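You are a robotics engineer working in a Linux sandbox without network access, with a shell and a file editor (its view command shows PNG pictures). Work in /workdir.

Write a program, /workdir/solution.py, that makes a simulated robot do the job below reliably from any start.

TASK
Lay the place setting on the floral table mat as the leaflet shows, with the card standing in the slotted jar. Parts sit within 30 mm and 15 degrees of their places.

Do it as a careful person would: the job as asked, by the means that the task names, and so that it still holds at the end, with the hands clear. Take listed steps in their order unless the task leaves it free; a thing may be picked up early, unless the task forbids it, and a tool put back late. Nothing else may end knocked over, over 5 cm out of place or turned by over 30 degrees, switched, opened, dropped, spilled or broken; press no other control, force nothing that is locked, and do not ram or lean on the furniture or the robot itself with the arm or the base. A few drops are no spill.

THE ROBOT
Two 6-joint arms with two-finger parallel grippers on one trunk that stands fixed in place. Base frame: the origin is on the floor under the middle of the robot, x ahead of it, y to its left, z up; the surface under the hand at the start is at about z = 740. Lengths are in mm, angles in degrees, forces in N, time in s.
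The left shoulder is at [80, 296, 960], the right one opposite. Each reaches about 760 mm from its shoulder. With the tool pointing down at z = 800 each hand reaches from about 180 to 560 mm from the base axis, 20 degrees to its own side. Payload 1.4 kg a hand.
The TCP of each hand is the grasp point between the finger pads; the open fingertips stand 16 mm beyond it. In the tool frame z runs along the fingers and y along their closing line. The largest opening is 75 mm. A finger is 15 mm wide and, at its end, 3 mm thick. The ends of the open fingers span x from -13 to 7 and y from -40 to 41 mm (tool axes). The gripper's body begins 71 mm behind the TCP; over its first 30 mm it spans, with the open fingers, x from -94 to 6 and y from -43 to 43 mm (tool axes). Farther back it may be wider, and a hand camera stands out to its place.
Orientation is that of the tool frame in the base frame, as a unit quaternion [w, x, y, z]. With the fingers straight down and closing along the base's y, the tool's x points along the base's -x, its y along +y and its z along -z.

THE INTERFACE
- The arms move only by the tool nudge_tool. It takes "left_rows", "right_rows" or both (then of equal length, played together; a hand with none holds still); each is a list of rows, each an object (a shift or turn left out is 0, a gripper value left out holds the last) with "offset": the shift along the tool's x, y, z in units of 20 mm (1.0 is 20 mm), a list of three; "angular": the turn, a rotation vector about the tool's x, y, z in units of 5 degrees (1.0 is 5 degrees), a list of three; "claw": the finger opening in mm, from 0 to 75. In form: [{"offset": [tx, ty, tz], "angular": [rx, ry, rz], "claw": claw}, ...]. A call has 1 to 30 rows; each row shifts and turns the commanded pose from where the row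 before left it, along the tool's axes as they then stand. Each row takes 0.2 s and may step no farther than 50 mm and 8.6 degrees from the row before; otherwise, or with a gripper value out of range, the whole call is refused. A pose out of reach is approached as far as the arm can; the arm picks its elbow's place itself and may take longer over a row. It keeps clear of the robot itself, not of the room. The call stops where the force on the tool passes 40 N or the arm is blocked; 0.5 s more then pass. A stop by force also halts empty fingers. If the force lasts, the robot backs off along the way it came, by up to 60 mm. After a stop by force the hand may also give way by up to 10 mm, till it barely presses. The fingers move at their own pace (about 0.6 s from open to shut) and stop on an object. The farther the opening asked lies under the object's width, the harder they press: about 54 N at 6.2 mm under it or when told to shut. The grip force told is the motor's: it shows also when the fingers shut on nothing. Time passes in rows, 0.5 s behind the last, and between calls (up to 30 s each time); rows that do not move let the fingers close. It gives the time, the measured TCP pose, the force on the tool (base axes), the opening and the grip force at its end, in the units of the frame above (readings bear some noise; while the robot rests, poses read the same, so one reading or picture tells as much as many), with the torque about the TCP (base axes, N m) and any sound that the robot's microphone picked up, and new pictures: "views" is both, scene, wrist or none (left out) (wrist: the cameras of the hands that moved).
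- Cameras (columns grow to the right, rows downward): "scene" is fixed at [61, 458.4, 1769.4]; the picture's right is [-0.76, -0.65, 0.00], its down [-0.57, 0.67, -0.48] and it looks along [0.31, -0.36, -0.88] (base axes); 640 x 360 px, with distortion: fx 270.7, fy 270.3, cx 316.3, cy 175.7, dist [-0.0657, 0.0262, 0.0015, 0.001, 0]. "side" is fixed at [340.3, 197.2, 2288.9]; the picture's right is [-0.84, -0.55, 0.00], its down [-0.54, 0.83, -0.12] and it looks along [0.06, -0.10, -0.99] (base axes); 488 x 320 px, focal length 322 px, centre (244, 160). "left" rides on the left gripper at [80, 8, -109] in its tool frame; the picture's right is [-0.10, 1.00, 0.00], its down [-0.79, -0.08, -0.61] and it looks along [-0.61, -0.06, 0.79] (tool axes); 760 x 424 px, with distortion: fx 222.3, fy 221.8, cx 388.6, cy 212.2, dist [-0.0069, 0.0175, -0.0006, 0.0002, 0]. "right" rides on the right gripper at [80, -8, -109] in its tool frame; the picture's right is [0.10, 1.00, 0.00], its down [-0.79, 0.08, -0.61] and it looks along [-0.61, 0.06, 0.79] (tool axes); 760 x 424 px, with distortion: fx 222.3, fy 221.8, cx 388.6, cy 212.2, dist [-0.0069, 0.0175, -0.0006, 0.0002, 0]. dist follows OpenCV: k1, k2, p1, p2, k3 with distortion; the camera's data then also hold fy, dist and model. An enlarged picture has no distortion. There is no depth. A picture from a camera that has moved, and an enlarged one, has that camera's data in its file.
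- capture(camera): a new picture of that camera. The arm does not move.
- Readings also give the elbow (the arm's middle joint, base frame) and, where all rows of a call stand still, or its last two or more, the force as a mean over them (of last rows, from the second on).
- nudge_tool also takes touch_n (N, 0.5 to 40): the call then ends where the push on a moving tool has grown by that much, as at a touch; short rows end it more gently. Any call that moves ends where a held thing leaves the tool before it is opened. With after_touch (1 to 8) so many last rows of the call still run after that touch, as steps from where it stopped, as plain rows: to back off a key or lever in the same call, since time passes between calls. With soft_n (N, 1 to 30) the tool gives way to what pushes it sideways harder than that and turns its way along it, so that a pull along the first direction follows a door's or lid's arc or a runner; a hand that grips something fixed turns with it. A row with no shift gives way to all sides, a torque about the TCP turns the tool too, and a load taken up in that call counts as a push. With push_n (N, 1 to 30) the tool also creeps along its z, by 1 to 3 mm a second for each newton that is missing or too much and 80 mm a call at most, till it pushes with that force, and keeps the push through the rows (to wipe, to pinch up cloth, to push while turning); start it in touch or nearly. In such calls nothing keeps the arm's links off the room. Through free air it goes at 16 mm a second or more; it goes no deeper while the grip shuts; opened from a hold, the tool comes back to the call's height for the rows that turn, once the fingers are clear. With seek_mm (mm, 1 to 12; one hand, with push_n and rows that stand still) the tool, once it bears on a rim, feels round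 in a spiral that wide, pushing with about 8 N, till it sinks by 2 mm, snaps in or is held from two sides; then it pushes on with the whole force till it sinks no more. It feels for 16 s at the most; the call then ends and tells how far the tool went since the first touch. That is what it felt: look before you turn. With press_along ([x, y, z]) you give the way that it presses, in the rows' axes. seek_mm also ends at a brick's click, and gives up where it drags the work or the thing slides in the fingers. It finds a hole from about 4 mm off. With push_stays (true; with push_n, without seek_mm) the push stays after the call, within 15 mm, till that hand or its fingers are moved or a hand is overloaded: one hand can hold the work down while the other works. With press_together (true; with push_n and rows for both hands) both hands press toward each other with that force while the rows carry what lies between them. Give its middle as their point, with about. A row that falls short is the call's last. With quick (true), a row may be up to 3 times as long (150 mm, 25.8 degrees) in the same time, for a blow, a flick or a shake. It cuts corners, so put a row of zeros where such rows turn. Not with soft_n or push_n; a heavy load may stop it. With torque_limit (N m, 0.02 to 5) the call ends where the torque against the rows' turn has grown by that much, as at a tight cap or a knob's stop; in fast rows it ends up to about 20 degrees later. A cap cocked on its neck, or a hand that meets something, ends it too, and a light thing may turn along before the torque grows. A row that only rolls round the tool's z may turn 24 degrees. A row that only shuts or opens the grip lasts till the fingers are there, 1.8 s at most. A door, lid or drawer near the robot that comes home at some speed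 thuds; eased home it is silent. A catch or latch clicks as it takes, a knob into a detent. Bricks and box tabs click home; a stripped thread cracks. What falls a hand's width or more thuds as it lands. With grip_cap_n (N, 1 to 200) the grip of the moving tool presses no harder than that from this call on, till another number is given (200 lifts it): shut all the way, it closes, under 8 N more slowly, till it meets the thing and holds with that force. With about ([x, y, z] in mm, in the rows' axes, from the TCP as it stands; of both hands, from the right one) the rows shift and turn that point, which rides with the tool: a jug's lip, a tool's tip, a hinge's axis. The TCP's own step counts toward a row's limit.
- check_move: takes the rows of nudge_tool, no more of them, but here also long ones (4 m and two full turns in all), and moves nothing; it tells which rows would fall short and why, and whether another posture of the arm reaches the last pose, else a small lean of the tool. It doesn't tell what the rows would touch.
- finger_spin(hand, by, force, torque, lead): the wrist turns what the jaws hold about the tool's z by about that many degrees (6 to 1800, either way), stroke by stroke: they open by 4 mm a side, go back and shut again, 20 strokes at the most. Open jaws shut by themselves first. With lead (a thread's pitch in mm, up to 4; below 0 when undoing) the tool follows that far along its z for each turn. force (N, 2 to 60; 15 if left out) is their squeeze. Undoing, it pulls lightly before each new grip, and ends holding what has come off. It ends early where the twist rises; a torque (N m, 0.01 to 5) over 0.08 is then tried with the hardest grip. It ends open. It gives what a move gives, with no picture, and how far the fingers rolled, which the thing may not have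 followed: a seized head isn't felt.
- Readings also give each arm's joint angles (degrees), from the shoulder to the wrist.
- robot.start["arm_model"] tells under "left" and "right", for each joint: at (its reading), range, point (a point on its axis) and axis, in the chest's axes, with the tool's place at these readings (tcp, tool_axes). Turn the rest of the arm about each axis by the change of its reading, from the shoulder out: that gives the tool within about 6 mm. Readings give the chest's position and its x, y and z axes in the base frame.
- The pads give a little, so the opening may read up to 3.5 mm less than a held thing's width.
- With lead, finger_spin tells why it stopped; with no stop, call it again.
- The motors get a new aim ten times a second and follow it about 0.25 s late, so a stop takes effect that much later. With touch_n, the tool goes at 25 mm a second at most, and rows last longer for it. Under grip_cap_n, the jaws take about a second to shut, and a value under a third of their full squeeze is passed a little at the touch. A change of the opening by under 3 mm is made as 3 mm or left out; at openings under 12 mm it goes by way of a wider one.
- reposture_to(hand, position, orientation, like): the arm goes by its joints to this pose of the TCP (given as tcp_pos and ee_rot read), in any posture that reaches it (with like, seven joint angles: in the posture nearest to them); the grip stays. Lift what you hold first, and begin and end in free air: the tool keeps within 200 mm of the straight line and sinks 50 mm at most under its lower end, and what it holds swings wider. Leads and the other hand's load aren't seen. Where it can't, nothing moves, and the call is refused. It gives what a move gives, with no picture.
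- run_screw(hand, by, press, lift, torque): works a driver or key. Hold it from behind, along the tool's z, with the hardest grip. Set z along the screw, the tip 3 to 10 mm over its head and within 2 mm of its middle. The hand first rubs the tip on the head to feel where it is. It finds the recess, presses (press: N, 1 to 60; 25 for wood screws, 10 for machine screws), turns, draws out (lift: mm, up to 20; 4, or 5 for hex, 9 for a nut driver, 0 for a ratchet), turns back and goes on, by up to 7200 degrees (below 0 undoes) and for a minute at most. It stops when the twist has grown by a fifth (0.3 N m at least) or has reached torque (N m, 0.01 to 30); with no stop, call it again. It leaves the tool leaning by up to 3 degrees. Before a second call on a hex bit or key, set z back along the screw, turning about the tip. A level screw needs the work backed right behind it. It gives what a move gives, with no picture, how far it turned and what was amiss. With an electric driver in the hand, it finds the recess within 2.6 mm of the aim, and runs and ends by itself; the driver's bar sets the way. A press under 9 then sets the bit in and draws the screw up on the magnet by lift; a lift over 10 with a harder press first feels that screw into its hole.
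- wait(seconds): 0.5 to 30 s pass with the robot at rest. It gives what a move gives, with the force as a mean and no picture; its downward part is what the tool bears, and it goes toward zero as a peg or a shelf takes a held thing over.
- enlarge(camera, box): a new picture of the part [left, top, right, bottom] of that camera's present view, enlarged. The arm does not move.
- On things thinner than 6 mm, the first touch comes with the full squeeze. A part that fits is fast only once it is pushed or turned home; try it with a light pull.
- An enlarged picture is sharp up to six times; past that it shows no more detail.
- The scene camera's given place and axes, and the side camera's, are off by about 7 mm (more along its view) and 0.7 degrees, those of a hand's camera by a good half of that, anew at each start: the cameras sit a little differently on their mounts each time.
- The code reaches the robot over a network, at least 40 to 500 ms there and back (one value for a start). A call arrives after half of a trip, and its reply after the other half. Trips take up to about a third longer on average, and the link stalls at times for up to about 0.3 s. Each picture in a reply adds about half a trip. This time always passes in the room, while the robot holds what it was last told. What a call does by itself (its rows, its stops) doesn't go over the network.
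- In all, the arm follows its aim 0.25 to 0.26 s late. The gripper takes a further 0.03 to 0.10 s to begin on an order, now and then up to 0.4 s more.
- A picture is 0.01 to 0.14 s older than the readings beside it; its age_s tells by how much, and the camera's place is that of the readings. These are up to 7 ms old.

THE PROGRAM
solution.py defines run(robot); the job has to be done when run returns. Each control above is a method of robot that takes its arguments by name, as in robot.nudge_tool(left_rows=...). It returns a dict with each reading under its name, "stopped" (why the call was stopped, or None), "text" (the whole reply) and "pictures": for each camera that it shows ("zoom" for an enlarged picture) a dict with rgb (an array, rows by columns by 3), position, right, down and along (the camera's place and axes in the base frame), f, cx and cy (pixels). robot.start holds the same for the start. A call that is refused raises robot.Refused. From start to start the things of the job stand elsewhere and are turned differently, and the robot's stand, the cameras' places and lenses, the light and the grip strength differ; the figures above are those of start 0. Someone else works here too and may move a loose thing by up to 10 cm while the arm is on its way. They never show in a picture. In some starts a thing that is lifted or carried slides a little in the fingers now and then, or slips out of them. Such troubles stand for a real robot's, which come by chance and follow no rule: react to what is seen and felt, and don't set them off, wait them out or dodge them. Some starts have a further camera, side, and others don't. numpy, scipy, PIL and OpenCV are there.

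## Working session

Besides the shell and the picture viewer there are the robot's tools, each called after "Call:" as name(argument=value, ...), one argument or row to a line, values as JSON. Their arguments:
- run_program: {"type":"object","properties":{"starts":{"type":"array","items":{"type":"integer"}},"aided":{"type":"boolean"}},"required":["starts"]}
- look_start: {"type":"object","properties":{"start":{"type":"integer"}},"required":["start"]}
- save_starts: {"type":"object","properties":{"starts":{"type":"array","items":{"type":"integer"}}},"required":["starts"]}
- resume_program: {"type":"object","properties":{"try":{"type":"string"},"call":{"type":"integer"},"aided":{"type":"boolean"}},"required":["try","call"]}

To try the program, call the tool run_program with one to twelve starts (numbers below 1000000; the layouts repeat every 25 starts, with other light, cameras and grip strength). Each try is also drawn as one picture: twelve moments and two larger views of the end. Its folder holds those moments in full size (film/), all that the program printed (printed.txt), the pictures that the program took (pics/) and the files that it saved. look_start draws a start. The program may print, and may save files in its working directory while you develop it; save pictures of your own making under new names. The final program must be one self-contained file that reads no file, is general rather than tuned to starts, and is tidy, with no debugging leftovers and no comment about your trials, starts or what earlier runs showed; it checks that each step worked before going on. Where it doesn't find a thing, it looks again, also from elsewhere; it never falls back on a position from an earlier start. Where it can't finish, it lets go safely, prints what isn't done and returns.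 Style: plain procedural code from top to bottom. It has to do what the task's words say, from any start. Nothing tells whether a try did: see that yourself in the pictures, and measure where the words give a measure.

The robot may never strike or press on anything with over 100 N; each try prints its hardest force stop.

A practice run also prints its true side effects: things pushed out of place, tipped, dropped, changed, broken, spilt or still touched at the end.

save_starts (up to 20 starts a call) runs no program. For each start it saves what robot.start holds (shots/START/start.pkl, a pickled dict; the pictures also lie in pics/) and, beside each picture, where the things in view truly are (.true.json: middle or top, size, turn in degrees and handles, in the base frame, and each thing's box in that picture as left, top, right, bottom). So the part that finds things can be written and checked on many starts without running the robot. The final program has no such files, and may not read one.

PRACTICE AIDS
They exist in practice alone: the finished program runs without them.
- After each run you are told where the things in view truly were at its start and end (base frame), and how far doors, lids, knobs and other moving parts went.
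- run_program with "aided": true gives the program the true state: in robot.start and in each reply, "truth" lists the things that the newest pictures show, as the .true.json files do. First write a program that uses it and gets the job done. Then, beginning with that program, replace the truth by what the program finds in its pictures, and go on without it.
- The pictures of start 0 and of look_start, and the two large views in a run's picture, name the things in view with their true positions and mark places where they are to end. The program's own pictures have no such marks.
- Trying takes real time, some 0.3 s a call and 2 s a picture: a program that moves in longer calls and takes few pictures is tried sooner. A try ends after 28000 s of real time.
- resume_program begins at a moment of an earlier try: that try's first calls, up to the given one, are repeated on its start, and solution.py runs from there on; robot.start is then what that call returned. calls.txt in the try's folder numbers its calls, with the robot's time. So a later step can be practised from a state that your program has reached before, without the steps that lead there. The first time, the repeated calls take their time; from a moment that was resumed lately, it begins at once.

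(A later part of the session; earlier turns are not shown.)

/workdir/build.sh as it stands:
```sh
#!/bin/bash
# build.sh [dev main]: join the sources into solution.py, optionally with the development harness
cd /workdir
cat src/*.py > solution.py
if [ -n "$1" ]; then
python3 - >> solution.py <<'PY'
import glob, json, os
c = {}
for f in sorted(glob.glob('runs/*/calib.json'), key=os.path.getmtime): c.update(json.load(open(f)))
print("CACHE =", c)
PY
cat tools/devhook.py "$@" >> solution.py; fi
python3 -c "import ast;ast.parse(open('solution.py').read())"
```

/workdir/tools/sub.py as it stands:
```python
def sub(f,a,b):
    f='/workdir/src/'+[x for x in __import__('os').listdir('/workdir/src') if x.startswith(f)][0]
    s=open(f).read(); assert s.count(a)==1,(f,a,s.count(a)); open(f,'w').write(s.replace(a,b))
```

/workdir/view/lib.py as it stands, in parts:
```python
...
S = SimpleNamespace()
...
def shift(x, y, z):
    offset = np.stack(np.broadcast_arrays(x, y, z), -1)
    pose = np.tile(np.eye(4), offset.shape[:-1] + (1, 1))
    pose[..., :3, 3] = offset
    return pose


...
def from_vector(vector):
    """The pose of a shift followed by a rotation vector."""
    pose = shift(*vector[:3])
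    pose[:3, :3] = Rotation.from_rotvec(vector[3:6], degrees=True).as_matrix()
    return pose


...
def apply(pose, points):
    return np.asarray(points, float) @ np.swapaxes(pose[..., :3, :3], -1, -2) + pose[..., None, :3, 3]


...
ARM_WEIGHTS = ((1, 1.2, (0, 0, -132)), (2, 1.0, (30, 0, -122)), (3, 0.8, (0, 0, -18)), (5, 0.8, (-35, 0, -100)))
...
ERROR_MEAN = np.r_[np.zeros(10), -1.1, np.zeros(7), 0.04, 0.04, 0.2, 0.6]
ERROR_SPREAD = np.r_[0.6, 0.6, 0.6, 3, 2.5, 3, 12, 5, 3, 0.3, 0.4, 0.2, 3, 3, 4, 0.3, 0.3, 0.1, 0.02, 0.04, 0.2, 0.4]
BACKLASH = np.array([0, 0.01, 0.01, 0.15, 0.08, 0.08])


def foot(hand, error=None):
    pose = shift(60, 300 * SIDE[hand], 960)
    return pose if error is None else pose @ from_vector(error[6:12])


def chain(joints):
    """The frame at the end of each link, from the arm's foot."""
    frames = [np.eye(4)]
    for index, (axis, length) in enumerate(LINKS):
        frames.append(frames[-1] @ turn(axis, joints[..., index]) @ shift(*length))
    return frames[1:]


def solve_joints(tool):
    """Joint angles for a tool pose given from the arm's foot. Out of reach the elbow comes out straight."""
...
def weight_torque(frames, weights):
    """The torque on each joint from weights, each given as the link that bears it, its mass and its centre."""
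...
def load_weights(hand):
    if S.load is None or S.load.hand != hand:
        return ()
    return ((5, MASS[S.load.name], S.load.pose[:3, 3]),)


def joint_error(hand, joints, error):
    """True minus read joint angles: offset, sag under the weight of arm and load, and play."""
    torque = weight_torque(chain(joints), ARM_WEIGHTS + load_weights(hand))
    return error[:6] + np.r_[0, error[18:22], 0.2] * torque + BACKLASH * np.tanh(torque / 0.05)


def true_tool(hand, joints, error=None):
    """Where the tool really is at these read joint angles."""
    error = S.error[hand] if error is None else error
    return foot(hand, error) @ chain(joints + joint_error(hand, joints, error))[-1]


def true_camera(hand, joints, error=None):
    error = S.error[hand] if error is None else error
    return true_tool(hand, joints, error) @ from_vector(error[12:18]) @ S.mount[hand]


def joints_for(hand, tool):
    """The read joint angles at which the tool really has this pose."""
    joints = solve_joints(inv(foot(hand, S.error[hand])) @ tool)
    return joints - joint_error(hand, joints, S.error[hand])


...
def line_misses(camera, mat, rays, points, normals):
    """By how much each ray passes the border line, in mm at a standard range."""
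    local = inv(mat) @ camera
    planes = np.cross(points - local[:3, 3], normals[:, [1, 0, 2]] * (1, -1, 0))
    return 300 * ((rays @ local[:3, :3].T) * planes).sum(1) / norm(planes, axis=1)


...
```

```bash
cd /workdir; cat src/80_clear.py src/85_start.py src/90_task.py; cat tools/devhook.py tools/main_full.py tools/sub.py; cat /tmp/a.py; echo ------; cat /tmp/b.py
```

```text
# ---------------------------------------------------------------- making room

AWKWARD, PUSH_OPENING = 80.0, 12.0


def set_aside(name, poses):
    """Move a part that is in the way to one of these poses. False if there is no such move."""
    move = plan_move(name, poses, apart(poses, S.things[name]) / 30, 1) if len(poses) else None
    if move:
        carry_out(move)
        locate(name)
    return move is not None


def plan_push(start, goal):
    """How the fingertips push the block along its length, so that its card goes from one pose to another; or None."""
    yaw, lean, tilt = grid((-15, 0, 15), np.arange(-45, 46, 5), (0, 15, 30, 45)).T
    fingers = turn(2, yaw) @ turn(0, lean) @ turn(1, 180 - tilt) @ turn(2, 180)
    x, y, z = np.moveaxis(apply(fingers, fingertips(PUSH_OPENING)), -1, 0)
    heading = turn(2, 90 * np.sign((inv(start) @ goal)[1, 3]))
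    come, touch = (heading @ shift(-gap - x.max(-1), -y.mean(-1), -4 - z.min(-1)) @ fingers for gap in (62, 50))
    cost, present = np.tile(np.abs(yaw) + np.abs(lean) / 4 + tilt / 8, (len(HANDS), 1)), dict(S.things)
    for pose, tools in ((start, come), (goal, touch)):
        believe("card", pose)
        cost += [stance_cost(hand, "card", pose @ tools) for hand in HANDS]
    S.things = present
    side, i = np.unravel_index(cost.argmin(), cost.shape)
    if np.isinf(cost.min()):
        return None
    return SimpleNamespace(name="card", hand=HANDS[side], cost=cost.min(), goal=goal, come=come[i], take=start @ come[i],
                           leave=goal @ touch[i])


def push_block(move):
    hand = move.hand
    if come_to(move):
        if glide(hand, move.take, 8, trim=S.trim[hand], opening=PUSH_OPENING):
            glide(hand, move.leave, 3, trim=S.trim[hand])
        believe("card", move.goal)
        glide(hand, backed("card", move.goal @ move.come), 7, trim=S.trim[hand])
    locate("card")


def push_block_aside(name):
    """Push the block along a free way, and one by which it can go back, if that makes a part much easier to take."""
    present, card = dict(S.things), S.things["card"]
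    best, least = None, take_costs(name, grasps(name)).min() - 25
    for along in np.outer((35, 45, 60, 75, 90, 110), (1, -1)).ravel():
        goal = card @ shift(0, along, 0)
        blocks = shift(0, 0, -7) @ between(card, goal, 10)
        gaps = room_distance(apply(blocks, surface_points("block")), all_but("card", "block", "table")).min(-1)
        if gaps.min() > min(gaps[0] - 2, 5) and plan_push(goal, card) and (move := plan_push(card, goal)):
            believe("card", goal)
            cost = take_costs(name, grasps(name)).min() + abs(along) / 5
            S.things = dict(present)
            if cost < least:
                best, least = move, cost
    if best:
        S.card_home = card if S.card_home is None else S.card_home
        push_block(best)
    return best is not None


def return_block():
    """Push the block back to where it stood, if it was pushed aside."""
    for _ in range(4 * (S.card_home is not None)):
        locate("card")
        card = S.things["card"]
        along = (inv(card) @ S.card_home)[1, 3]
        moves = (plan_push(card, card @ shift(0, share * along, 0)) for share in (1, 0.8, 0.6))
        if abs(along) < 25 or not (move := next(filter(None, moves), None)):
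            break
        push_block(move)
    if S.card_home is not None and apart(S.things["card"], S.card_home) > 45:
        print("the card's block is not back where it stood")
    S.card_home = None


def make_room(name, waiting, cost):
    """Shift a waiting thing that keeps the hand from a much better move of a part. False if there is none."""
    if "card" in waiting and apart(S.things["card"], S.things[name]) < 300:
        locate("card")
        if push_block_aside(name):
            return True
    present, loose = S.things, [other for other in waiting if other != "card"]
    S.things = {other: pose for other, pose in present.items() if other not in loose}
    move = plan_move(name, *final_poses(name)) if loose else None
    S.things = present
    if move is None or move.cost > cost - 30:
        return False
    tools = np.array([move.take, move.leave])
    joints = joints_for(move.hand, np.concatenate([tools, backed(name, tools), shift(0, 0, LIFT) @ tools]))
    centres, radii = arm_balls(move.hand, joints, OPENINGS[name])
    centres, radii = centres.reshape(-1, 3), np.tile(radii, len(joints))
    other = min(loose, key=lambda other: room_distance(centres, [other], radii).min())
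    locate(other)
    poses = spare_poses(other)
    return set_aside(other, poses[(distance_to(other, apply(inv(poses), centres)) - radii).min(-1) > 15])


def wake(robot):
    S.robot, S.reading, S.working, S.load, S.card_home = robot, robot.start, None, None, None
    S.random, S.wood, S.doubted = np.random.default_rng(0), {}, {}
    S.error = {hand: ERROR_MEAN.copy() for hand in HANDS}
    S.aim = {hand: read_joints(hand) for hand in HANDS}
    S.command, S.trim, S.slack = dict(S.aim), dict.fromkeys(HANDS, 0.0), dict.fromkeys(HANDS, np.zeros(6))
    S.lens = {hand: robot.start["pictures"][hand] for hand in HANDS}
    S.mount = {hand: inv(foot(hand) @ chain(S.aim[hand])[-1]) @ given_pose(S.lens[hand]) for hand in HANDS}
    S.library = {hand: posture_library(hand) for hand in HANDS}
    S.things = {"trunk": np.eye(4), "mat": shift(390, 0, MAT_TOP), "unseen": shift(350, 0, TABLE),
                "walls": shift(350, -115, TABLE)}
    for hand in HANDS:
        park(hand)


def calibrate_arms():
    views = [view for hand in HANDS for view in calibrate(hand)]
    for softness in (30, 6, 2):
        fit_arms(views, softness)
    S.things["table"] = S.things["walls"] = S.things["unseen"] = shift(0, 0, TABLE - MAT_TOP) @ S.things["mat"]
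    return views


# ---------------------------------------------------------------- the job

def is_laid(name):
    pose, place = S.things[name], place_of(name)
    turned = wrap(yaw_of(pose) - yaw_of(place), 360 if name in CUTLERY else 180) if name in TURNS else 0
    return apart(pose, place) < 21 and abs(turned) < 9 and abs((pose - place)[2, 3]) < 8


def lay(name):
    """Bring a part to its place, in as many moves as it takes."""
    if name == "card":
        return_block()
    steps = 3
    for _ in range(10):
        locate(name)
        if apart(S.things[name], place_of(name)) < 120:
            check_mat()
        if is_laid(name):
            return
        for beneath in STANDS.get(name, ()):
            if beneath in PLACES and not is_laid(beneath):
                raise Unfinished(f"the {name} has to wait for the {beneath}")
        waiting = [other for other in PLACES if other != name and not is_laid(other)]
        blocking = in_the_way(name, place_of(name), waiting, 8) if name != "card" else []
        if blocking:
            locate(blocking[0])
            if not set_aside(blocking[0], spare_poses(blocking[0])):
                raise Unfinished(f"the {blocking[0]} is in the way of the {name} and cannot be moved")
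            continue
        move = plan_move(name, *final_poses(name), steps)
        if (move is None or move.cost > AWKWARD) and make_room(name, waiting, move.cost if move else np.inf):
            continue
        if move is None:
            raise Unfinished(f"the arms find no way to move the {name}")
        carry_out(move)
        steps = 3 if move.last else max(steps - 1, 2)
    raise Unfinished(f"the {name} does not come to lie in its place")


def out_of_place():
    """The parts that a new look does not show in their places. A card that stands in its place vouches for the jar."""
    views, missing = mat_views(), []
    for name in list(PLACES)[::-1]:
        if name == "jar" and "card" not in missing:
            continue
        found = fit(name, S.things[name], views, 4)
        plain = name != "card" and found.score > SURE and apart(found.pose, S.things[name]) < 8
        if not (is_laid(name) and (plain or confirm(name) and is_laid(name))):
            missing.insert(0, name)
    return missing


def run(robot):
    missing = list(PLACES)
    wake(robot)
    try:
        calibrate_arms()
        survey()
        for _ in range(3):
            for name in missing:
                try:
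                    lay(name)
                except Unfinished as reason:
                    print(reason)
            missing = out_of_place()
            if not missing:
                break
    except Unfinished as reason:
        print(reason)
    for hand in HANDS:
        park(hand)
    print("Not done: " + ", ".join(missing) if missing else "The place setting is laid.")
# ================================================================ development harness
import pickle, time, traceback
np.set_printoptions(suppress=True, linewidth=200, precision=1)
_LOG = open("log.txt", "w")
def log(*a): print(*a, file=_LOG, flush=True)
TRUE_NAMES = {"blue-rimmed plate": "big plate", "small lattice plate": "small plate", "blue floral bowl": "bowl", "bamboo fork": "fork",
    "bamboo spoon": "spoon", "green glass": "glass", "slotted jar": "jar", "green-edged card": "card", "floral table mat": "mat",
    "card block": "block", "cutlery rest": "rest", "place setting leaflet": "leaflet"}
TRUTH = {}
VIEWS = []
def note_truth(r):
    for t in r.get("truth", []) or []:
        n = TRUE_NAMES.get(t["name"]) or (("big riser" if t["size"][0] > 120 else "small riser") if t["name"] == "plate riser" else t["name"])
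        TRUTH[n] = t
def truth_pose(n, t=None):
    t = t or TRUTH[n]; c = t["centre"]
    if n == "mat": return standing(c[0], c[1], MAT_TOP, t["yaw"] + 90)
    P = standing(c[0], c[1], c[2] - t["size"][2] / 2, t["yaw"] + 90)
    if n == "leaflet": P = P @ shift(-96.5, 0, 0)
    if n in ("fork", "spoon") and t["tilt"]:
        P = standing(c[0], c[1], c[2], t["yaw"] + 90) @ turn(1, -t["tilt"]) @ shift(0, 0, -6.5)
    return P
def gauge(): return S.things["mat"] @ inv(truth_pose("mat"))
def truth_here(n): return gauge() @ truth_pose(n)
class Spy:
    def __init__(s, robot): s.r = robot; s.start = robot.start; s.Refused = robot.Refused; s.n = 0; note_truth(robot.start)
    def __getattr__(s, name):
        def call(**k):
            r = getattr(s.r, name)(**k); s.n += 1; note_truth(r)
            if name == "nudge_tool":
                h = "left" if "left_rows" in k else "right"
                extra = [l for l in r["text"].split("\n") if not l.startswith(("clock", "left_", "right_", "chest", "left joints", "right joints", "stops so far", "hardest press", "stopped in"))]
                old = S.reading; S.reading = r; q = read_joints(h); S.reading = old
                T = true_tool(h, q); miss = T[:3, 3] - true_tool(h, S.aim[h])[:3, 3]
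                log(f"#{s.n} t{r['clock']:.0f} {h[0]} n{len(k[h + '_rows'])}", T[:3, 3], "miss", miss, "q", q.round(0), "F", r[h + "_force"], "op", r[h + "_opening"], r[h + "_grip_force"],
                    {a: b for a, b in k.items() if "rows" not in a} or "", r["stopped"] or "", extra or "")
            elif name != "check_move": log(f"#{s.n} {name}", k)
            return r
        return call
_take_view = take_view
def take_view(*a, **k):
    v = _take_view(*a, **k); v.call = S.robot.n
    light = SimpleNamespace(hand=v.hand, lens={k: x for k, x in v.lens.items() if k not in ("rgb", "truth")}, joints=v.joints, shape=v.free.shape, free=np.packbits(v.free))
    VIEWS.append(dict(view=light, truth=dict(TRUTH), things=dict(S.things), call=S.robot.n, tag=getattr(S, "tag", None)))
    return v
def dump():
    out = []
    for d in VIEWS:
        v = d["view"]
        out.append(dict(d, view=dict(vars(v), pose=true_camera(v.hand, v.joints))))
    pickle.dump(dict(views=out, error=S.error, mount=S.mount, things=S.things, truth=TRUTH, wood=S.wood, gauge=getattr(S, 'gauge', None)), open("views.pkl", "wb"))

def start_key(robot):
    p = robot.start["pictures"]["left"]
    return f"{p['f']:.1f}_{p['cx']:.1f}_{p['cy']:.1f}_{robot.start['left_tcp_pos'][0]:.0f}_{robot.start['right_tcp_pos'][1]:.0f}"
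def dev_start(robot, cached=True):
    spy = Spy(robot); wake(spy); key = start_key(robot)
    if cached and key in CACHE:
        c = CACHE[key]; S.error = {h: np.array(c[h]) for h in HANDS}; S.things["mat"] = np.array(c["mat"])
        S.things["table"] = S.things["walls"] = S.things["unseen"] = shift(0, 0, TABLE - MAT_TOP) @ S.things["mat"]
    else:
        t = time.process_time(); views = calibrate_arms()
        log("calibration", time.process_time() - t, [np.median(np.abs(line_misses(v.pose, S.things["mat"], *v.line))).round(2).item() for v in views])
        for h in HANDS: log(h, S.error[h].round(2))
        import json; json.dump({key: dict(left=S.error["left"].tolist(), right=S.error["right"].tolist(), mat=S.things["mat"].tolist())}, open("calib.json", "w"))
    S.gauge = S.things["mat"] @ inv(truth_pose("mat")); log("gauge", to_vector(S.gauge))
    VIEWS.clear()
def gauge(): return S.gauge
def things_from_truth():
    S.things.pop("unseen", None)
    for n in TRUTH:
        if n != "mat": S.things[n] = truth_here(n)
    m = S.things["mat"]
    if "leaflet" not in S.things: S.things["leaflet"] = m @ shift(230, 0, -5)
    for p, r in (("big plate", "big riser"), ("small plate", "small riser")): S.things.setdefault(r, shift(0, 0, -30) @ S.things[p])
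    S.things.setdefault("block", shift(0, 0, -7) @ S.things["card"])
def peek(name, cam="side", note=""):
    TRUTH.pop(name, None) if name != "mat" else None
    for c in (cam, "scene", S.working):
        try: S.robot.capture(camera=c)
        except Exception as e: continue
        if name in TRUTH: break
    t = TRUTH.get(name)
    log("   PEEK", note, name, t and (t["centre"], "yaw", t["yaw"], "tilt", t["tilt"], t["foot_top_z"]))
def describe(m):
    q = joints_for(m.hand, np.array([m.take, m.leave]))
    mis = to_vector(inv(m.hold) @ m.come)[3:]
    return f"{m.name:11s} {m.hand[0]} c{m.cost:4.0f} {'last' if m.last else 'via ' + str(to_vector(m.goal)[[0,1,5]].round())} q{q[0].round().astype(int)}->{q[1].round().astype(int)} mis{norm(mis):.0f} at{m.hold[:3,3].round()}"
def guarded(main):
    def run(robot):
        try: main(robot)
        except Exception: log(traceback.format_exc()); print(traceback.format_exc()[-600:])
        dump()
    return run

def versus(name, pose):
    if name not in TRUTH or not hasattr(S, "gauge"): return to_vector(pose)[[0, 1, 2, 5]]
    T = truth_here(name); d = (pose - T)[:3, 3]
    return f"{to_vector(pose)[[0, 1, 2, 5]].round().astype(int)} err{d.round().astype(int)}" + (f" yaw{wrap(yaw_of(pose) - yaw_of(T), 360 if name in CUTLERY else 180):.0f}" if name in TURNS else "") + (f" tilt{TRUTH[name]['tilt']}" if TRUTH[name]["tilt"] else "")
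def watch():
    g = globals()
    def wrap_(fname, after, tag=None):
        f = g[fname]
        def w(*a, **k):
            old = getattr(S, "tag", None)
            if tag: S.tag = tag(*a)
            t = time.process_time()
            try: r = f(*a, **k)
            finally: S.tag = old
            text = after(r, *a)
            if text is not None: log(f"{fname} @{S.robot.n}", text, f"({time.process_time() - t:.0f}s)")
            return r
        g[fname] = w
    wrap_("sweep", lambda r, *a: None, lambda *a: "sweep")
    wrap_("look_at", lambda r, *a: None if r else "NO VIEW", lambda h, n, e: n)
    wrap_("search", lambda r, n, v, *a: f"{n} v{len(v)} " + (f"{r[0].score:.2f} seen{r[0].seen:.1f} {versus(n, r[0].pose)} next{[round(float(f.score), 2) for f in r[1:]]}" if r else "NONE"))
    wrap_("glance", lambda r, n, p, *a: f"{n} " + (f"{r.score:.2f} seen{r.seen:.1f} moved{(r.pose - p)[:2, 3].round()} {versus(n, r.pose)}" if r else "none"), lambda n, *a: "glance " + n)
    wrap_("plan_move", lambda r, n, *a: describe(r) + f" out{r.draw_out:.0f}" if r else n + " NONE")
    for f in ("come_to", "carry", "set_down"): wrap_(f, lambda r, *a: None if r else "FAILED")
    wrap_("take", lambda r, m: f"{m.name} {r} width {opening_now(m.hand)}")
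    wrap_("slot_card", lambda r, m: r, lambda m: "slot")
    wrap_("push_block", lambda r, m: f"{m.hand} c{m.cost:.0f} goal {to_vector(m.goal)[[0, 1, 5]].round()} dir {m.come[:3, 2].round(1)}")
    wrap_("make_room", lambda r, n, *a: f"{n} {r}")
    wrap_("set_aside", lambda r, n, *a: f"{n} {r}")
    wrap_("out_of_place", lambda r: r)
    wrap_("lay", lambda r, n: f"{n} DONE off {to_vector(inv(place_of(n)) @ S.things[n])[[0, 1, 2, 5]].round()}")
_run, _wake, _calibrate_arms = run, wake, calibrate_arms
@guarded
def run(robot):
    global wake, calibrate_arms
    dev_start(robot); watch()
    wake = calibrate_arms = lambda *a: None
    _run(robot)
    log("cpu", time.process_time())
def sub(f,a,b):
    f='/workdir/src/'+[x for x in __import__('os').listdir('/workdir/src') if x.startswith(f)][0]
    s=open(f).read(); assert s.count(a)==1,(f,a,s.count(a)); open(f,'w').write(s.replace(a,b))
exec(open('/workdir/tools/offline.py').read())
np.set_printoptions(precision=2)
S.load=None
def jac(Q):
    T=chain(Q)[-1]; J=[]
    for i in range(6):
        T2=chain(Q+np.eye(6)[i]*1e-3)[-1]
        J.append(np.c_[(T2-T)[:,:3,3]/1000,Rotation.from_matrix(T2[:,:3,:3]@np.swapaxes(T[:,:3,:3],1,2)).as_rotvec()]/np.radians(1e-3))
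    return np.stack(J,-1)
def cam(Q,J,e,mode,lam):
    if mode=='shift': return true_camera('left',Q,e)
    w=np.r_[e[6:9]/1000,0,0,0]
    dq=np.degrees(np.swapaxes(J,1,2)@np.linalg.solve(J@np.swapaxes(J,1,2)+lam**2*np.eye(6),np.tile(w[:,None],(len(J),1,1))))[...,0]
    e2=e.copy(); e2[6:9]=0
    return foot('left',e2)@chain(Q+dq+joint_error('left',Q,e))[-1]@from_vector(e[12:18])@S.mount['left']
for s,run in ((72,'022_start72'),(67,'022_start67'),(41,'022_start41'),(43,'020_start43')):
    R=[r for r in pickle.load(open(f'runs/{run}/viewerr.pkl','rb')) if r['hand']=='left' and r['call']!=482]
    G=pickle.load(open(f'runs/{run}/views.pkl','rb'))['gauge']
    S.error,S.mount=R[0]['error'],R[0]['mount']
    Q=np.array([r['joints'] for r in R]); P=apply(inv(G),np.array([r['true'] for r in R])); J=jac(Q)
    rays=np.array([apply(inv(r['pose']),[r['seen']])[0] for r in R]); rays/=norm(rays,axis=1,keepdims=True)
    if s!=41:
        _,_,_,_,T,out=pickle.load(open(f'runs/023_start{s}/cal.pkl','rb')); Qm=np.array([o[0] for o in out]); Jm=jac(Qm)
    def miss(e,*m):
        l=apply(inv(cam(Q,J,e,*m)),P[:,None])[:,0]
        return l-rays*(l*rays).sum(1,keepdims=True)
    def mm(e,*m):
        return np.concatenate([line_misses(c,T,*o[1]) for c,o in zip(cam(Qm,Jm,e,*m),out)]) if s!=41 else np.zeros(1)
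    e0=S.error['left'].copy(); e0[6:9]-=G[:3,3]
    print(run)
    for m in (('shift',0),('dls',0.0),('dls',0.005),('dls',0.01),('dls',0.02),('dls',0.03),('dls',0.05)):
        r=least_squares(lambda e:np.r_[miss(e,*m).ravel()/1.5,mm(e,*m)*.3,(e-ERROR_MEAN)/ERROR_SPREAD],e0,x_scale=ERROR_SPREAD,loss='soft_l1',max_nfev=12); x=r.x
        print('  ',m,round(r.cost),np.percentile(norm(miss(x,*m),axis=1),[50,90,100]),np.percentile(abs(mm(x,*m)),[50,90]),x[:12])
------
exec(open('/workdir/tools/offline.py').read())
R=pickle.load(open('/tmp/cut0.pkl','rb'))+pickle.load(open('/tmp/cut1.pkl','rb'))
def resting(pose, names):
    along = np.arange(-94.0, 85, 6)
    level = standing(*pose[:2, 3], TABLE, yaw_of(pose))
    columns = apply(level, grid(along, (-3, 3), np.arange(30))).reshape(len(along), -1, 3)
    tops = np.where(room_distance(columns, names) < 0.5, columns[..., 2], TABLE).max(1) - TABLE
    back, front = along < 0, along > 0
    slopes = (tops[front] - tops[back, None]) / (along[front] - along[back, None])
    heights = tops[back, None] - slopes * along[back, None]
    best = heights.argmax()
    return level @ shift(0, 0, heights.flat[best]) @ turn(1, -np.degrees(np.arctan(slopes.flat[best])))
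E=[]
for r in R:
    S.things=r['things']; n=r['name']; o=CUTLERY[n=='spoon']
    c=[resting(r['pose'],[x for x in names if x in S.things]) for names in (['mat','rest','block'],['mat','rest','block',o])]
    pit=lambda p: np.degrees(np.arcsin(p[2,0]))
    z=r['truth']['centre'][2]-6.2
    e=c[0][2,3]-z; ep=abs(pit(c[0]))-r['truth']['tilt']%179
    E.append((e,ep))
    if abs(e)>2 or abs(ep)>2.5 or abs(c[1][2,3]-c[0][2,3])>1: print(r['run'][5:],r['call'],n,'true',round(z),r['truth']['tilt'],'fit',r['pose'][2,3].round(),pit(r['pose']).round(),'rest',[(p[2,3].round().item(),pit(p).round().item()) for p in c])
print(np.percentile(E,[0,5,50,95,100],axis=0))
```

```bash
cd /workdir; cp -r src src_bak1; cat tools/offline.py; cat > /tmp/e.py <<'EOF'
exec(open('/workdir/tools/sub.py').read())
sub('10','''ERROR_SPREAD = np.r_[0.6, 0.6, 0.6, 3, 2.5, 3, 12, 5, 3,''','''ERROR_SPREAD = np.r_[0.6, 0.6, 0.6, 3, 2.5, 3, 3, 4, 3,''')
sub('10','''BACKLASH = np.array([0, 0.01, 0.01, 0.15, 0.08, 0.08])
''','''BACKLASH = np.array([0, 0.01, 0.01, 0.15, 0.08, 0.08])
# The other joints make up for an offset of the wrist's pitch, as if the foot stood so far forward per degree.
FOOT_PER_PITCH = 4.15
''')
sub('10','''    return pose if error is None else pose @ from_vector(error[6:12])''','''    return pose if error is None else pose @ shift(FOOT_PER_PITCH * error[3], 0, 0) @ from_vector(error[6:12])''')
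sub('10','''def joint_error(hand, joints, error):
    """True minus read joint angles: offset, sag under the weight of arm and load, and play."""
    torque = weight_torque(chain(joints), ARM_WEIGHTS + load_weights(hand))
    return error[:6] + np.r_[0, error[18:22], 0.2] * torque + BACKLASH * np.tanh(torque / 0.05)
''','''def joint_error(hand, joints, error):
    """True minus read joint angles: offset, sag under the weight of arm and load, and play."""
    torque = weight_torque(chain(joints), ARM_WEIGHTS + load_weights(hand))
    return error[:6] + np.r_[0, error[18:22], 0.2] * torque + BACKLASH * np.tanh(torque / 0.05)


def shortfall(joints, error):
    """A nearly straight arm reaches less far than the shift of its foot would give: this as a change of the joints."""
    swing, shoulder, elbow = np.moveaxis(np.radians(joints[..., :3]), -1, 0)
    half = np.maximum(elbow - np.arctan2(60, 245), 0.1) / 2
    along = FOOT_PER_PITCH * error[3] * np.cos(swing) * np.sin(shoulder + half) / 516
    reach = np.cos(half - along * np.sin(half) / (np.sin(half) ** 2 + 0.005)) - along
    return np.degrees(np.arccos(np.minimum(reach, 1)) - half)[..., None] * (0, -1, 2, -1, 0, 0)


def true_frames(hand, joints, error):
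    return [foot(hand, error) @ frame for frame in chain(joints + joint_error(hand, joints, error) + shortfall(joints, error))]
''')
sub('10','''    return foot(hand, error) @ chain(joints + joint_error(hand, joints, error))[-1]
''','''    return true_frames(hand, joints, error)[-1]
''')
sub('10','''    joints = solve_joints(inv(foot(hand, S.error[hand])) @ tool)
    return joints - joint_error(hand, joints, S.error[hand])
''','''    error = S.error[hand]
    true = solve_joints(inv(foot(hand, error)) @ tool)
    joints = nominal = true - joint_error(hand, true, error)
    for _ in range(8):
        joints = nominal - shortfall(joints, error)
    return joints
''')
sub('20','''    error = S.error[hand]
    frames = [foot(hand, error) @ frame for frame in chain(joints + joint_error(hand, joints, error))]
''','''    frames = true_frames(hand, joints, S.error[hand])
''')
EOF
python3 /tmp/e.py; ./build.sh
cat > /tmp/a2.py <<'EOF'
exec(open('/workdir/tools/offline.py').read())
np.set_printoptions(precision=2)
S.load=None
for s,run in ((72,'022_start72'),(67,'022_start67'),(41,'022_start41'),(43,'020_start43')):
    R=[r for r in pickle.load(open(f'runs/{run}/viewerr.pkl','rb')) if r['hand']=='left' and r['call']!=482]
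    G=pickle.load(open(f'runs/{run}/views.pkl','rb'))['gauge']
    S.error,S.mount=R[0]['error'],R[0]['mount']
    Q=np.array([r['joints'] for r in R]); P=apply(inv(G),np.array([r['true'] for r in R]))
    rays=np.array([apply(inv(r['pose']),[r['seen']])[0] for r in R]); rays/=norm(rays,axis=1,keepdims=True)
    if s!=41:
        _,_,_,_,T,out=pickle.load(open(f'runs/023_start{s}/cal.pkl','rb')); Qm=np.array([o[0] for o in out])
    def miss(e):
        l=apply(inv(true_camera('left',Q,e)),P[:,None])[:,0]
        return l-rays*(l*rays).sum(1,keepdims=True)
    def mm(e):
        return np.concatenate([line_misses(c,T,*o[1]) for c,o in zip(true_camera('left',Qm,e),out)]) if s!=41 else np.zeros(1)
    e0=S.error['left'].copy(); e0[6:9]=0
    r=least_squares(lambda e:np.r_[miss(e).ravel()/1.5,mm(e)*.3,(e-ERROR_MEAN)/ERROR_SPREAD],e0,x_scale=ERROR_SPREAD,loss='soft_l1',max_nfev=12); x=r.x
    print(run,round(r.cost),np.percentile(norm(miss(x),axis=1),[50,90,100]),np.percentile(abs(mm(x)),[50,90]),x[:12])
    S.error={'left':x}
    for el in (27,30,33,36,39,42,46,50,60,80,120):
        q=np.array([5,70,el,30,10,0.]); T0=true_tool('left',q); q2=joints_for('left',T0)
        print('   ',el,T0[:3,3].round(1),'short',shortfall(q,x)[2].round(1),'inv',q2[2].round(1),norm((true_tool('left',q2)-T0)[:3,3]).round(2), 'beyond 2,5:',[ (joints_for('left',shift(d,0,0)@T0)[2].round().item(), norm((true_tool('left',joints_for('left',shift(d,0,0)@T0))-shift(d,0,0)@T0)[:3,3]).round(1).item()) for d in (2,5)])
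EOF
python3 /tmp/a2.py
```

```text
"""Offline: load the sources and a layout's truth."""
import glob, json, pickle, sys, time, os
os.chdir('/workdir')
src = "".join(open(f).read() for f in sorted(glob.glob('src/*.py')))
open('view/lib.py','w').write(src)
exec(compile(src, 'view/lib.py', 'exec'))
hook = open('tools/devhook.py').read().replace('open("log.txt", "w")', 'sys.stdout')
exec(hook)
def layout_truth(s):
    TRUTH.clear()
    for f in glob.glob(f'shots/{s}/pics/*.true.json'):
        note_truth({"truth": json.load(open(f))['things']})
    for f in glob.glob(f'runs/*_start{s}/views.pkl'):
        for n, t in pickle.load(open(f, 'rb'))['truth'].items(): TRUTH.setdefault(n, t) if n in ('leaflet', 'rest') else None
    return dict(TRUTH)
def load_layout(s):
    layout_truth(s)
    S.error = {h: ERROR_MEAN.copy() for h in HANDS}
    S.aim = {h: parked(h) for h in HANDS}; S.load = None
    S.things = {n: truth_pose(n) for n in TRUTH}
    m = S.things["mat"]
    S.things["trunk"] = np.eye(4); S.things["table"] = S.things["walls"] = shift(0, 0, -5) @ m
    if "leaflet" not in S.things: S.things["leaflet"] = m @ shift(230, 0, -5)
    for p, r in (("big plate", "big riser"), ("small plate", "small riser")): S.things[r] = shift(0, 0, -30) @ S.things[p]
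    if "block" not in S.things: S.things["block"] = shift(0, 0, -7) @ S.things["card"]
def last_run():
    return sorted(glob.glob('runs/*'), key=os.path.getmtime)[-1]
def load_views(d):
    """Views of a try, with their pictures."""
    D = pickle.load(open(d + '/views.pkl', 'rb')); out = []
    files = {}
    for f in sorted(glob.glob(d + '/pics/*.json')):
        if 'true' in f: continue
        j = json.load(open(f)); files.setdefault((tuple(np.round(j['position'], 1)), round(j['f'], 1), round(j['cx'], 1), round(j['cy'], 1)), []).append(f[:-5] + '.png')
    for e in D['views']:
        v = SimpleNamespace(**e['view']); l = v.lens
        fs = files[(tuple(np.round(l['position'], 1)), round(l['f'], 1), round(l['cx'], 1), round(l['cy'], 1))]
        v.file = fs.pop(0) if len(fs) > 1 else fs[0]
        l['rgb'] = cv2.imread(v.file)[..., ::-1]; v.rgb = l['rgb'].astype(np.float32)
        v.free = np.unpackbits(v.free)[:v.shape[0] * v.shape[1]].reshape(v.shape); v.truth = e['truth']; v.things = e['things']; v.tag = e['tag']; v.call = e['call']
        out.append(v)
    S.error, S.mount, S.things, S.load = D['error'], D['mount'], D['things'], None
    return out, D
def draw(im, v, p, c=(0, 255, 0), closed=True):
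    p = np.array(p, float); q = np.roll(p, -1, 0)
    pts = np.vstack([np.linspace(a, b, 12) for a, b in list(zip(p, q))[:None if closed else -1]])
    cv2.polylines(im, [(project(v, pts) * 16).astype(np.int32)], False, c, 1, cv2.LINE_AA, 4)
def montage(ims, cols, size=None, out='view/a.png'):
    ims = [cv2.resize(i, size or ims[0].shape[1::-1], interpolation=cv2.INTER_AREA) for i in ims]
    while len(ims) % cols: ims.append(np.zeros_like(ims[0]))
    cv2.imwrite(out, np.vstack([np.hstack(ims[i:i + cols]) for i in range(0, len(ims), cols)]))
def bgr(v): return np.ascontiguousarray(v.lens['rgb'][..., ::-1])
def top_map(x0=380, x1=920, y0=0, y1=560, k=1.1, extra=()):
    im = np.full((int((x1 - x0) * k), int((y1 - y0) * k), 3), 255, np.uint8)
    px = lambda p: np.c_[(y1 - p[:, 1]) * k, (x1 - p[:, 0]) * k].astype(np.int32)
    for i, n in enumerate(S.things):
        if n in ('trunk', 'walls', 'unseen'): continue
        h = cv2.convexHull(px(apply(S.things[n], surface_points(n))))
        c = [int(v) for v in np.random.default_rng(i).integers(0, 200, 3)]
        cv2.polylines(im, [h], True, c, 1, cv2.LINE_AA); cv2.putText(im, n, tuple(int(v) for v in h[:, 0].mean(0)), 0, 0.4, c)
    for pts in extra:
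        for p in px(pts): cv2.circle(im, tuple(int(v) for v in p), 1, (0, 0, 255), -1)
    return im
022_start72 211 [1.18 2.3  6.15] [0.46 1.44] [-0.47  0.58  0.34  5.37 -0.6   3.44  2.01 -0.08 -2.82  0.22 -0.66 -0.04]
    27 [722.6 325.9 875.2] short 24.2 inv 46.7 0.19 beyond 2,5: [(44.0, 0.2), (40.0, 0.3)]
    30 [718.1 325.6 856. ] short 18.9 inv 42.7 0.21 beyond 2,5: [(39.0, 0.3), (13.0, 6.8)]
    33 [711.6 325.2 836.9] short 14.6 inv 39.4 0.31 beyond 2,5: [(31.0, 3.0), (6.0, 0.3)]
    36 [703.2 324.6 818.1] short 11.3 inv 38.0 0.44 beyond 2,5: [(25.0, 11.6), (6.0, 0.3)]
    39 [693.1 323.9 799.8] short 8.7 inv 39.3 0.34 beyond 2,5: [(31.0, 3.6), (6.0, 0.3)]
    42 [681.6 323.  782.1] short 6.8 inv 42.0 0.25 beyond 2,5: [(38.0, 0.5), (7.0, 0.3)]
    46 [664.2 321.7 759.5] short 4.9 inv 46.0 0.23 beyond 2,5: [(44.0, 0.2), (38.0, 0.5)]
    50 [644.8 320.3 738.2] short 3.7 inv 50.0 0.23 beyond 2,5: [(48.0, 0.2), (45.0, 0.2)]
    60 [589.2 316.1 691.5] short 1.9 inv 60.0 0.23 beyond 2,5: [(59.0, 0.2), (57.0, 0.2)]
    80 [457.2 305.9 630.7] short 0.6 inv 80.0 0.27 beyond 2,5: [(79.0, 0.3), (78.0, 0.3)]
    120 [167.9 283.1 659.4] short 0.1 inv 120.0 0.14 beyond 2,5: [(120.0, 0.1), (119.0, 0.1)]
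022_start67 208 [1.14 2.58 6.82] [0.47 1.39] [-0.23  0.5  -0.1  -5.75  0.54 -0.76 -0.8   3.86  3.65  0.03 -1.3  -0.02]
    27 [719.1 329.8 918.8] short 16.4 inv 35.7 0.07 beyond 2,5: [(27.0, 2.0), (20.0, 2.9)]
    30 [713.6 329.3 897. ] short 13.1 inv 34.4 0.17 beyond 2,5: [(22.0, 1.2), (19.0, 4.5)]
    33 [707.  328.7 875.6] short 10.2 inv 34.3 0.19 beyond 2,5: [(22.0, 0.7), (19.0, 4.5)]
    36 [698.9 328.  854.6] short 7.8 inv 36.2 0.06 beyond 2,5: [(28.0, 1.9), (20.0, 1.7)]
    39 [689.4 327.2 834.1] short 6.0 inv 39.0 0.02 beyond 2,5: [(34.0, 0.2), (20.0, 3.0)]
    42 [678.5 326.3 814.1] short 4.7 inv 42.0 0.04 beyond 2,5: [(39.0, 0.0), (30.0, 1.1)]
    46 [662.1 324.9 788.5] short 3.4 inv 46.0 0.06 beyond 2,5: [(44.0, 0.0), (40.0, 0.0)]
    50 [643.7 323.4 764.1] short 2.5 inv 50.0 0.07 beyond 2,5: [(48.0, 0.1), (45.0, 0.1)]
    60 [590.1 318.9 709.4] short 1.3 inv 60.0 0.09 beyond 2,5: [(59.0, 0.1), (57.0, 0.1)]
    80 [458.9 307.9 632.4] short 0.4 inv 80.0 1.13 beyond 2,5: [(79.0, 1.1), (78.0, 1.1)]
    120 [156.  282.7 630.7] short 0.1 inv 120.0 0.09 beyond 2,5: [(120.0, 0.1), (119.0, 0.1)]
022_start41 15 [1.07 1.93 3.31] [0. 0.] [ 0.17  0.3   0.03 -6.11  0.5   1.02  0.44  0.07  2.81 -0.07 -0.96  0.02]
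    27 [717.5 332.5 919. ] short 18.2 inv 38.3 0.02 beyond 2,5: [(32.0, 0.7), (20.0, 0.5)]
    30 [712.5 332.  897.3] short 14.6 inv 36.3 0.11 beyond 2,5: [(26.0, 3.1), (23.0, 5.9)]
    33 [706.2 331.4 875.9] short 11.4 inv 35.3 0.21 beyond 2,5: [(22.0, 2.4), (18.0, 4.9)]
    36 [698.4 330.6 854.8] short 8.8 inv 36.5 0.11 beyond 2,5: [(26.0, 3.3), (23.0, 6.0)]
    39 [689.2 329.7 834.2] short 6.8 inv 39.1 0.02 beyond 2,5: [(34.0, 0.5), (20.0, 4.4)]
    42 [678.5 328.7 814.2] short 5.3 inv 42.0 0.04 beyond 2,5: [(39.0, 0.0), (26.0, 3.5)]
    46 [662.3 327.2 788.4] short 3.9 inv 46.0 0.06 beyond 2,5: [(44.0, 0.1), (40.0, 0.0)]
    50 [644.1 325.5 763.9] short 2.8 inv 50.0 0.07 beyond 2,5: [(48.0, 0.1), (45.0, 0.1)]
    60 [590.7 320.5 708.9] short 1.4 inv 60.0 0.09 beyond 2,5: [(59.0, 0.1), (57.0, 0.1)]
    80 [459.4 308.4 631.1] short 0.5 inv 80.0 1.2 beyond 2,5: [(79.0, 1.2), (78.0, 1.2)]
    120 [155.5 280.8 628.9] short 0.1 inv 120.0 0.09 beyond 2,5: [(120.0, 0.1), (119.0, 0.1)]
020_start43 108 [1.25 2.03 2.86] [0.39 1.06] [ 0.41  0.58  0.45  2.45  2.18 -1.06  3.06  4.79 -1.46 -0.2  -1.35  0.04]
    27 [736.8 331.9 891.7] short 9.2 inv 29.2 0.31 beyond 2,5: [(15.0, 0.2), (11.0, 0.2)]
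    30 [729.6 331.1 871.1] short 6.6 inv 30.3 0.27 beyond 2,5: [(16.0, 0.2), (12.0, 0.2)]
    33 [720.9 330.1 851. ] short 4.7 inv 33.0 0.22 beyond 2,5: [(25.0, 1.1), (13.0, 0.2)]
    36 [710.9 329.1 831.3] short 3.4 inv 36.0 0.22 beyond 2,5: [(32.0, 0.2), (15.0, 0.3)]
    39 [699.7 327.9 812.3] short 2.5 inv 39.0 0.23 beyond 2,5: [(36.0, 0.2), (30.0, 0.3)]
    42 [687.3 326.6 793.9] short 1.9 inv 42.0 0.23 beyond 2,5: [(40.0, 0.2), (36.0, 0.2)]
    46 [669.3 324.8 770.4] short 1.3 inv 46.0 0.24 beyond 2,5: [(44.0, 0.2), (41.0, 0.2)]
    50 [649.5 322.8 748.3] short 1.0 inv 50.0 0.24 beyond 2,5: [(49.0, 0.2), (46.0, 0.2)]
    60 [593.6 317.2 699.5] short 0.5 inv 60.0 0.25 beyond 2,5: [(59.0, 0.2), (57.0, 0.2)]
    80 [461.8 304.3 634.2] short 0.2 inv 80.0 0.29 beyond 2,5: [(79.0, 0.3), (78.0, 0.3)]
    120 [170.  276.6 653.3] short 0.0 inv 120.0 0.14 beyond 2,5: [(120.0, 0.1), (119.0, 0.1)]
```

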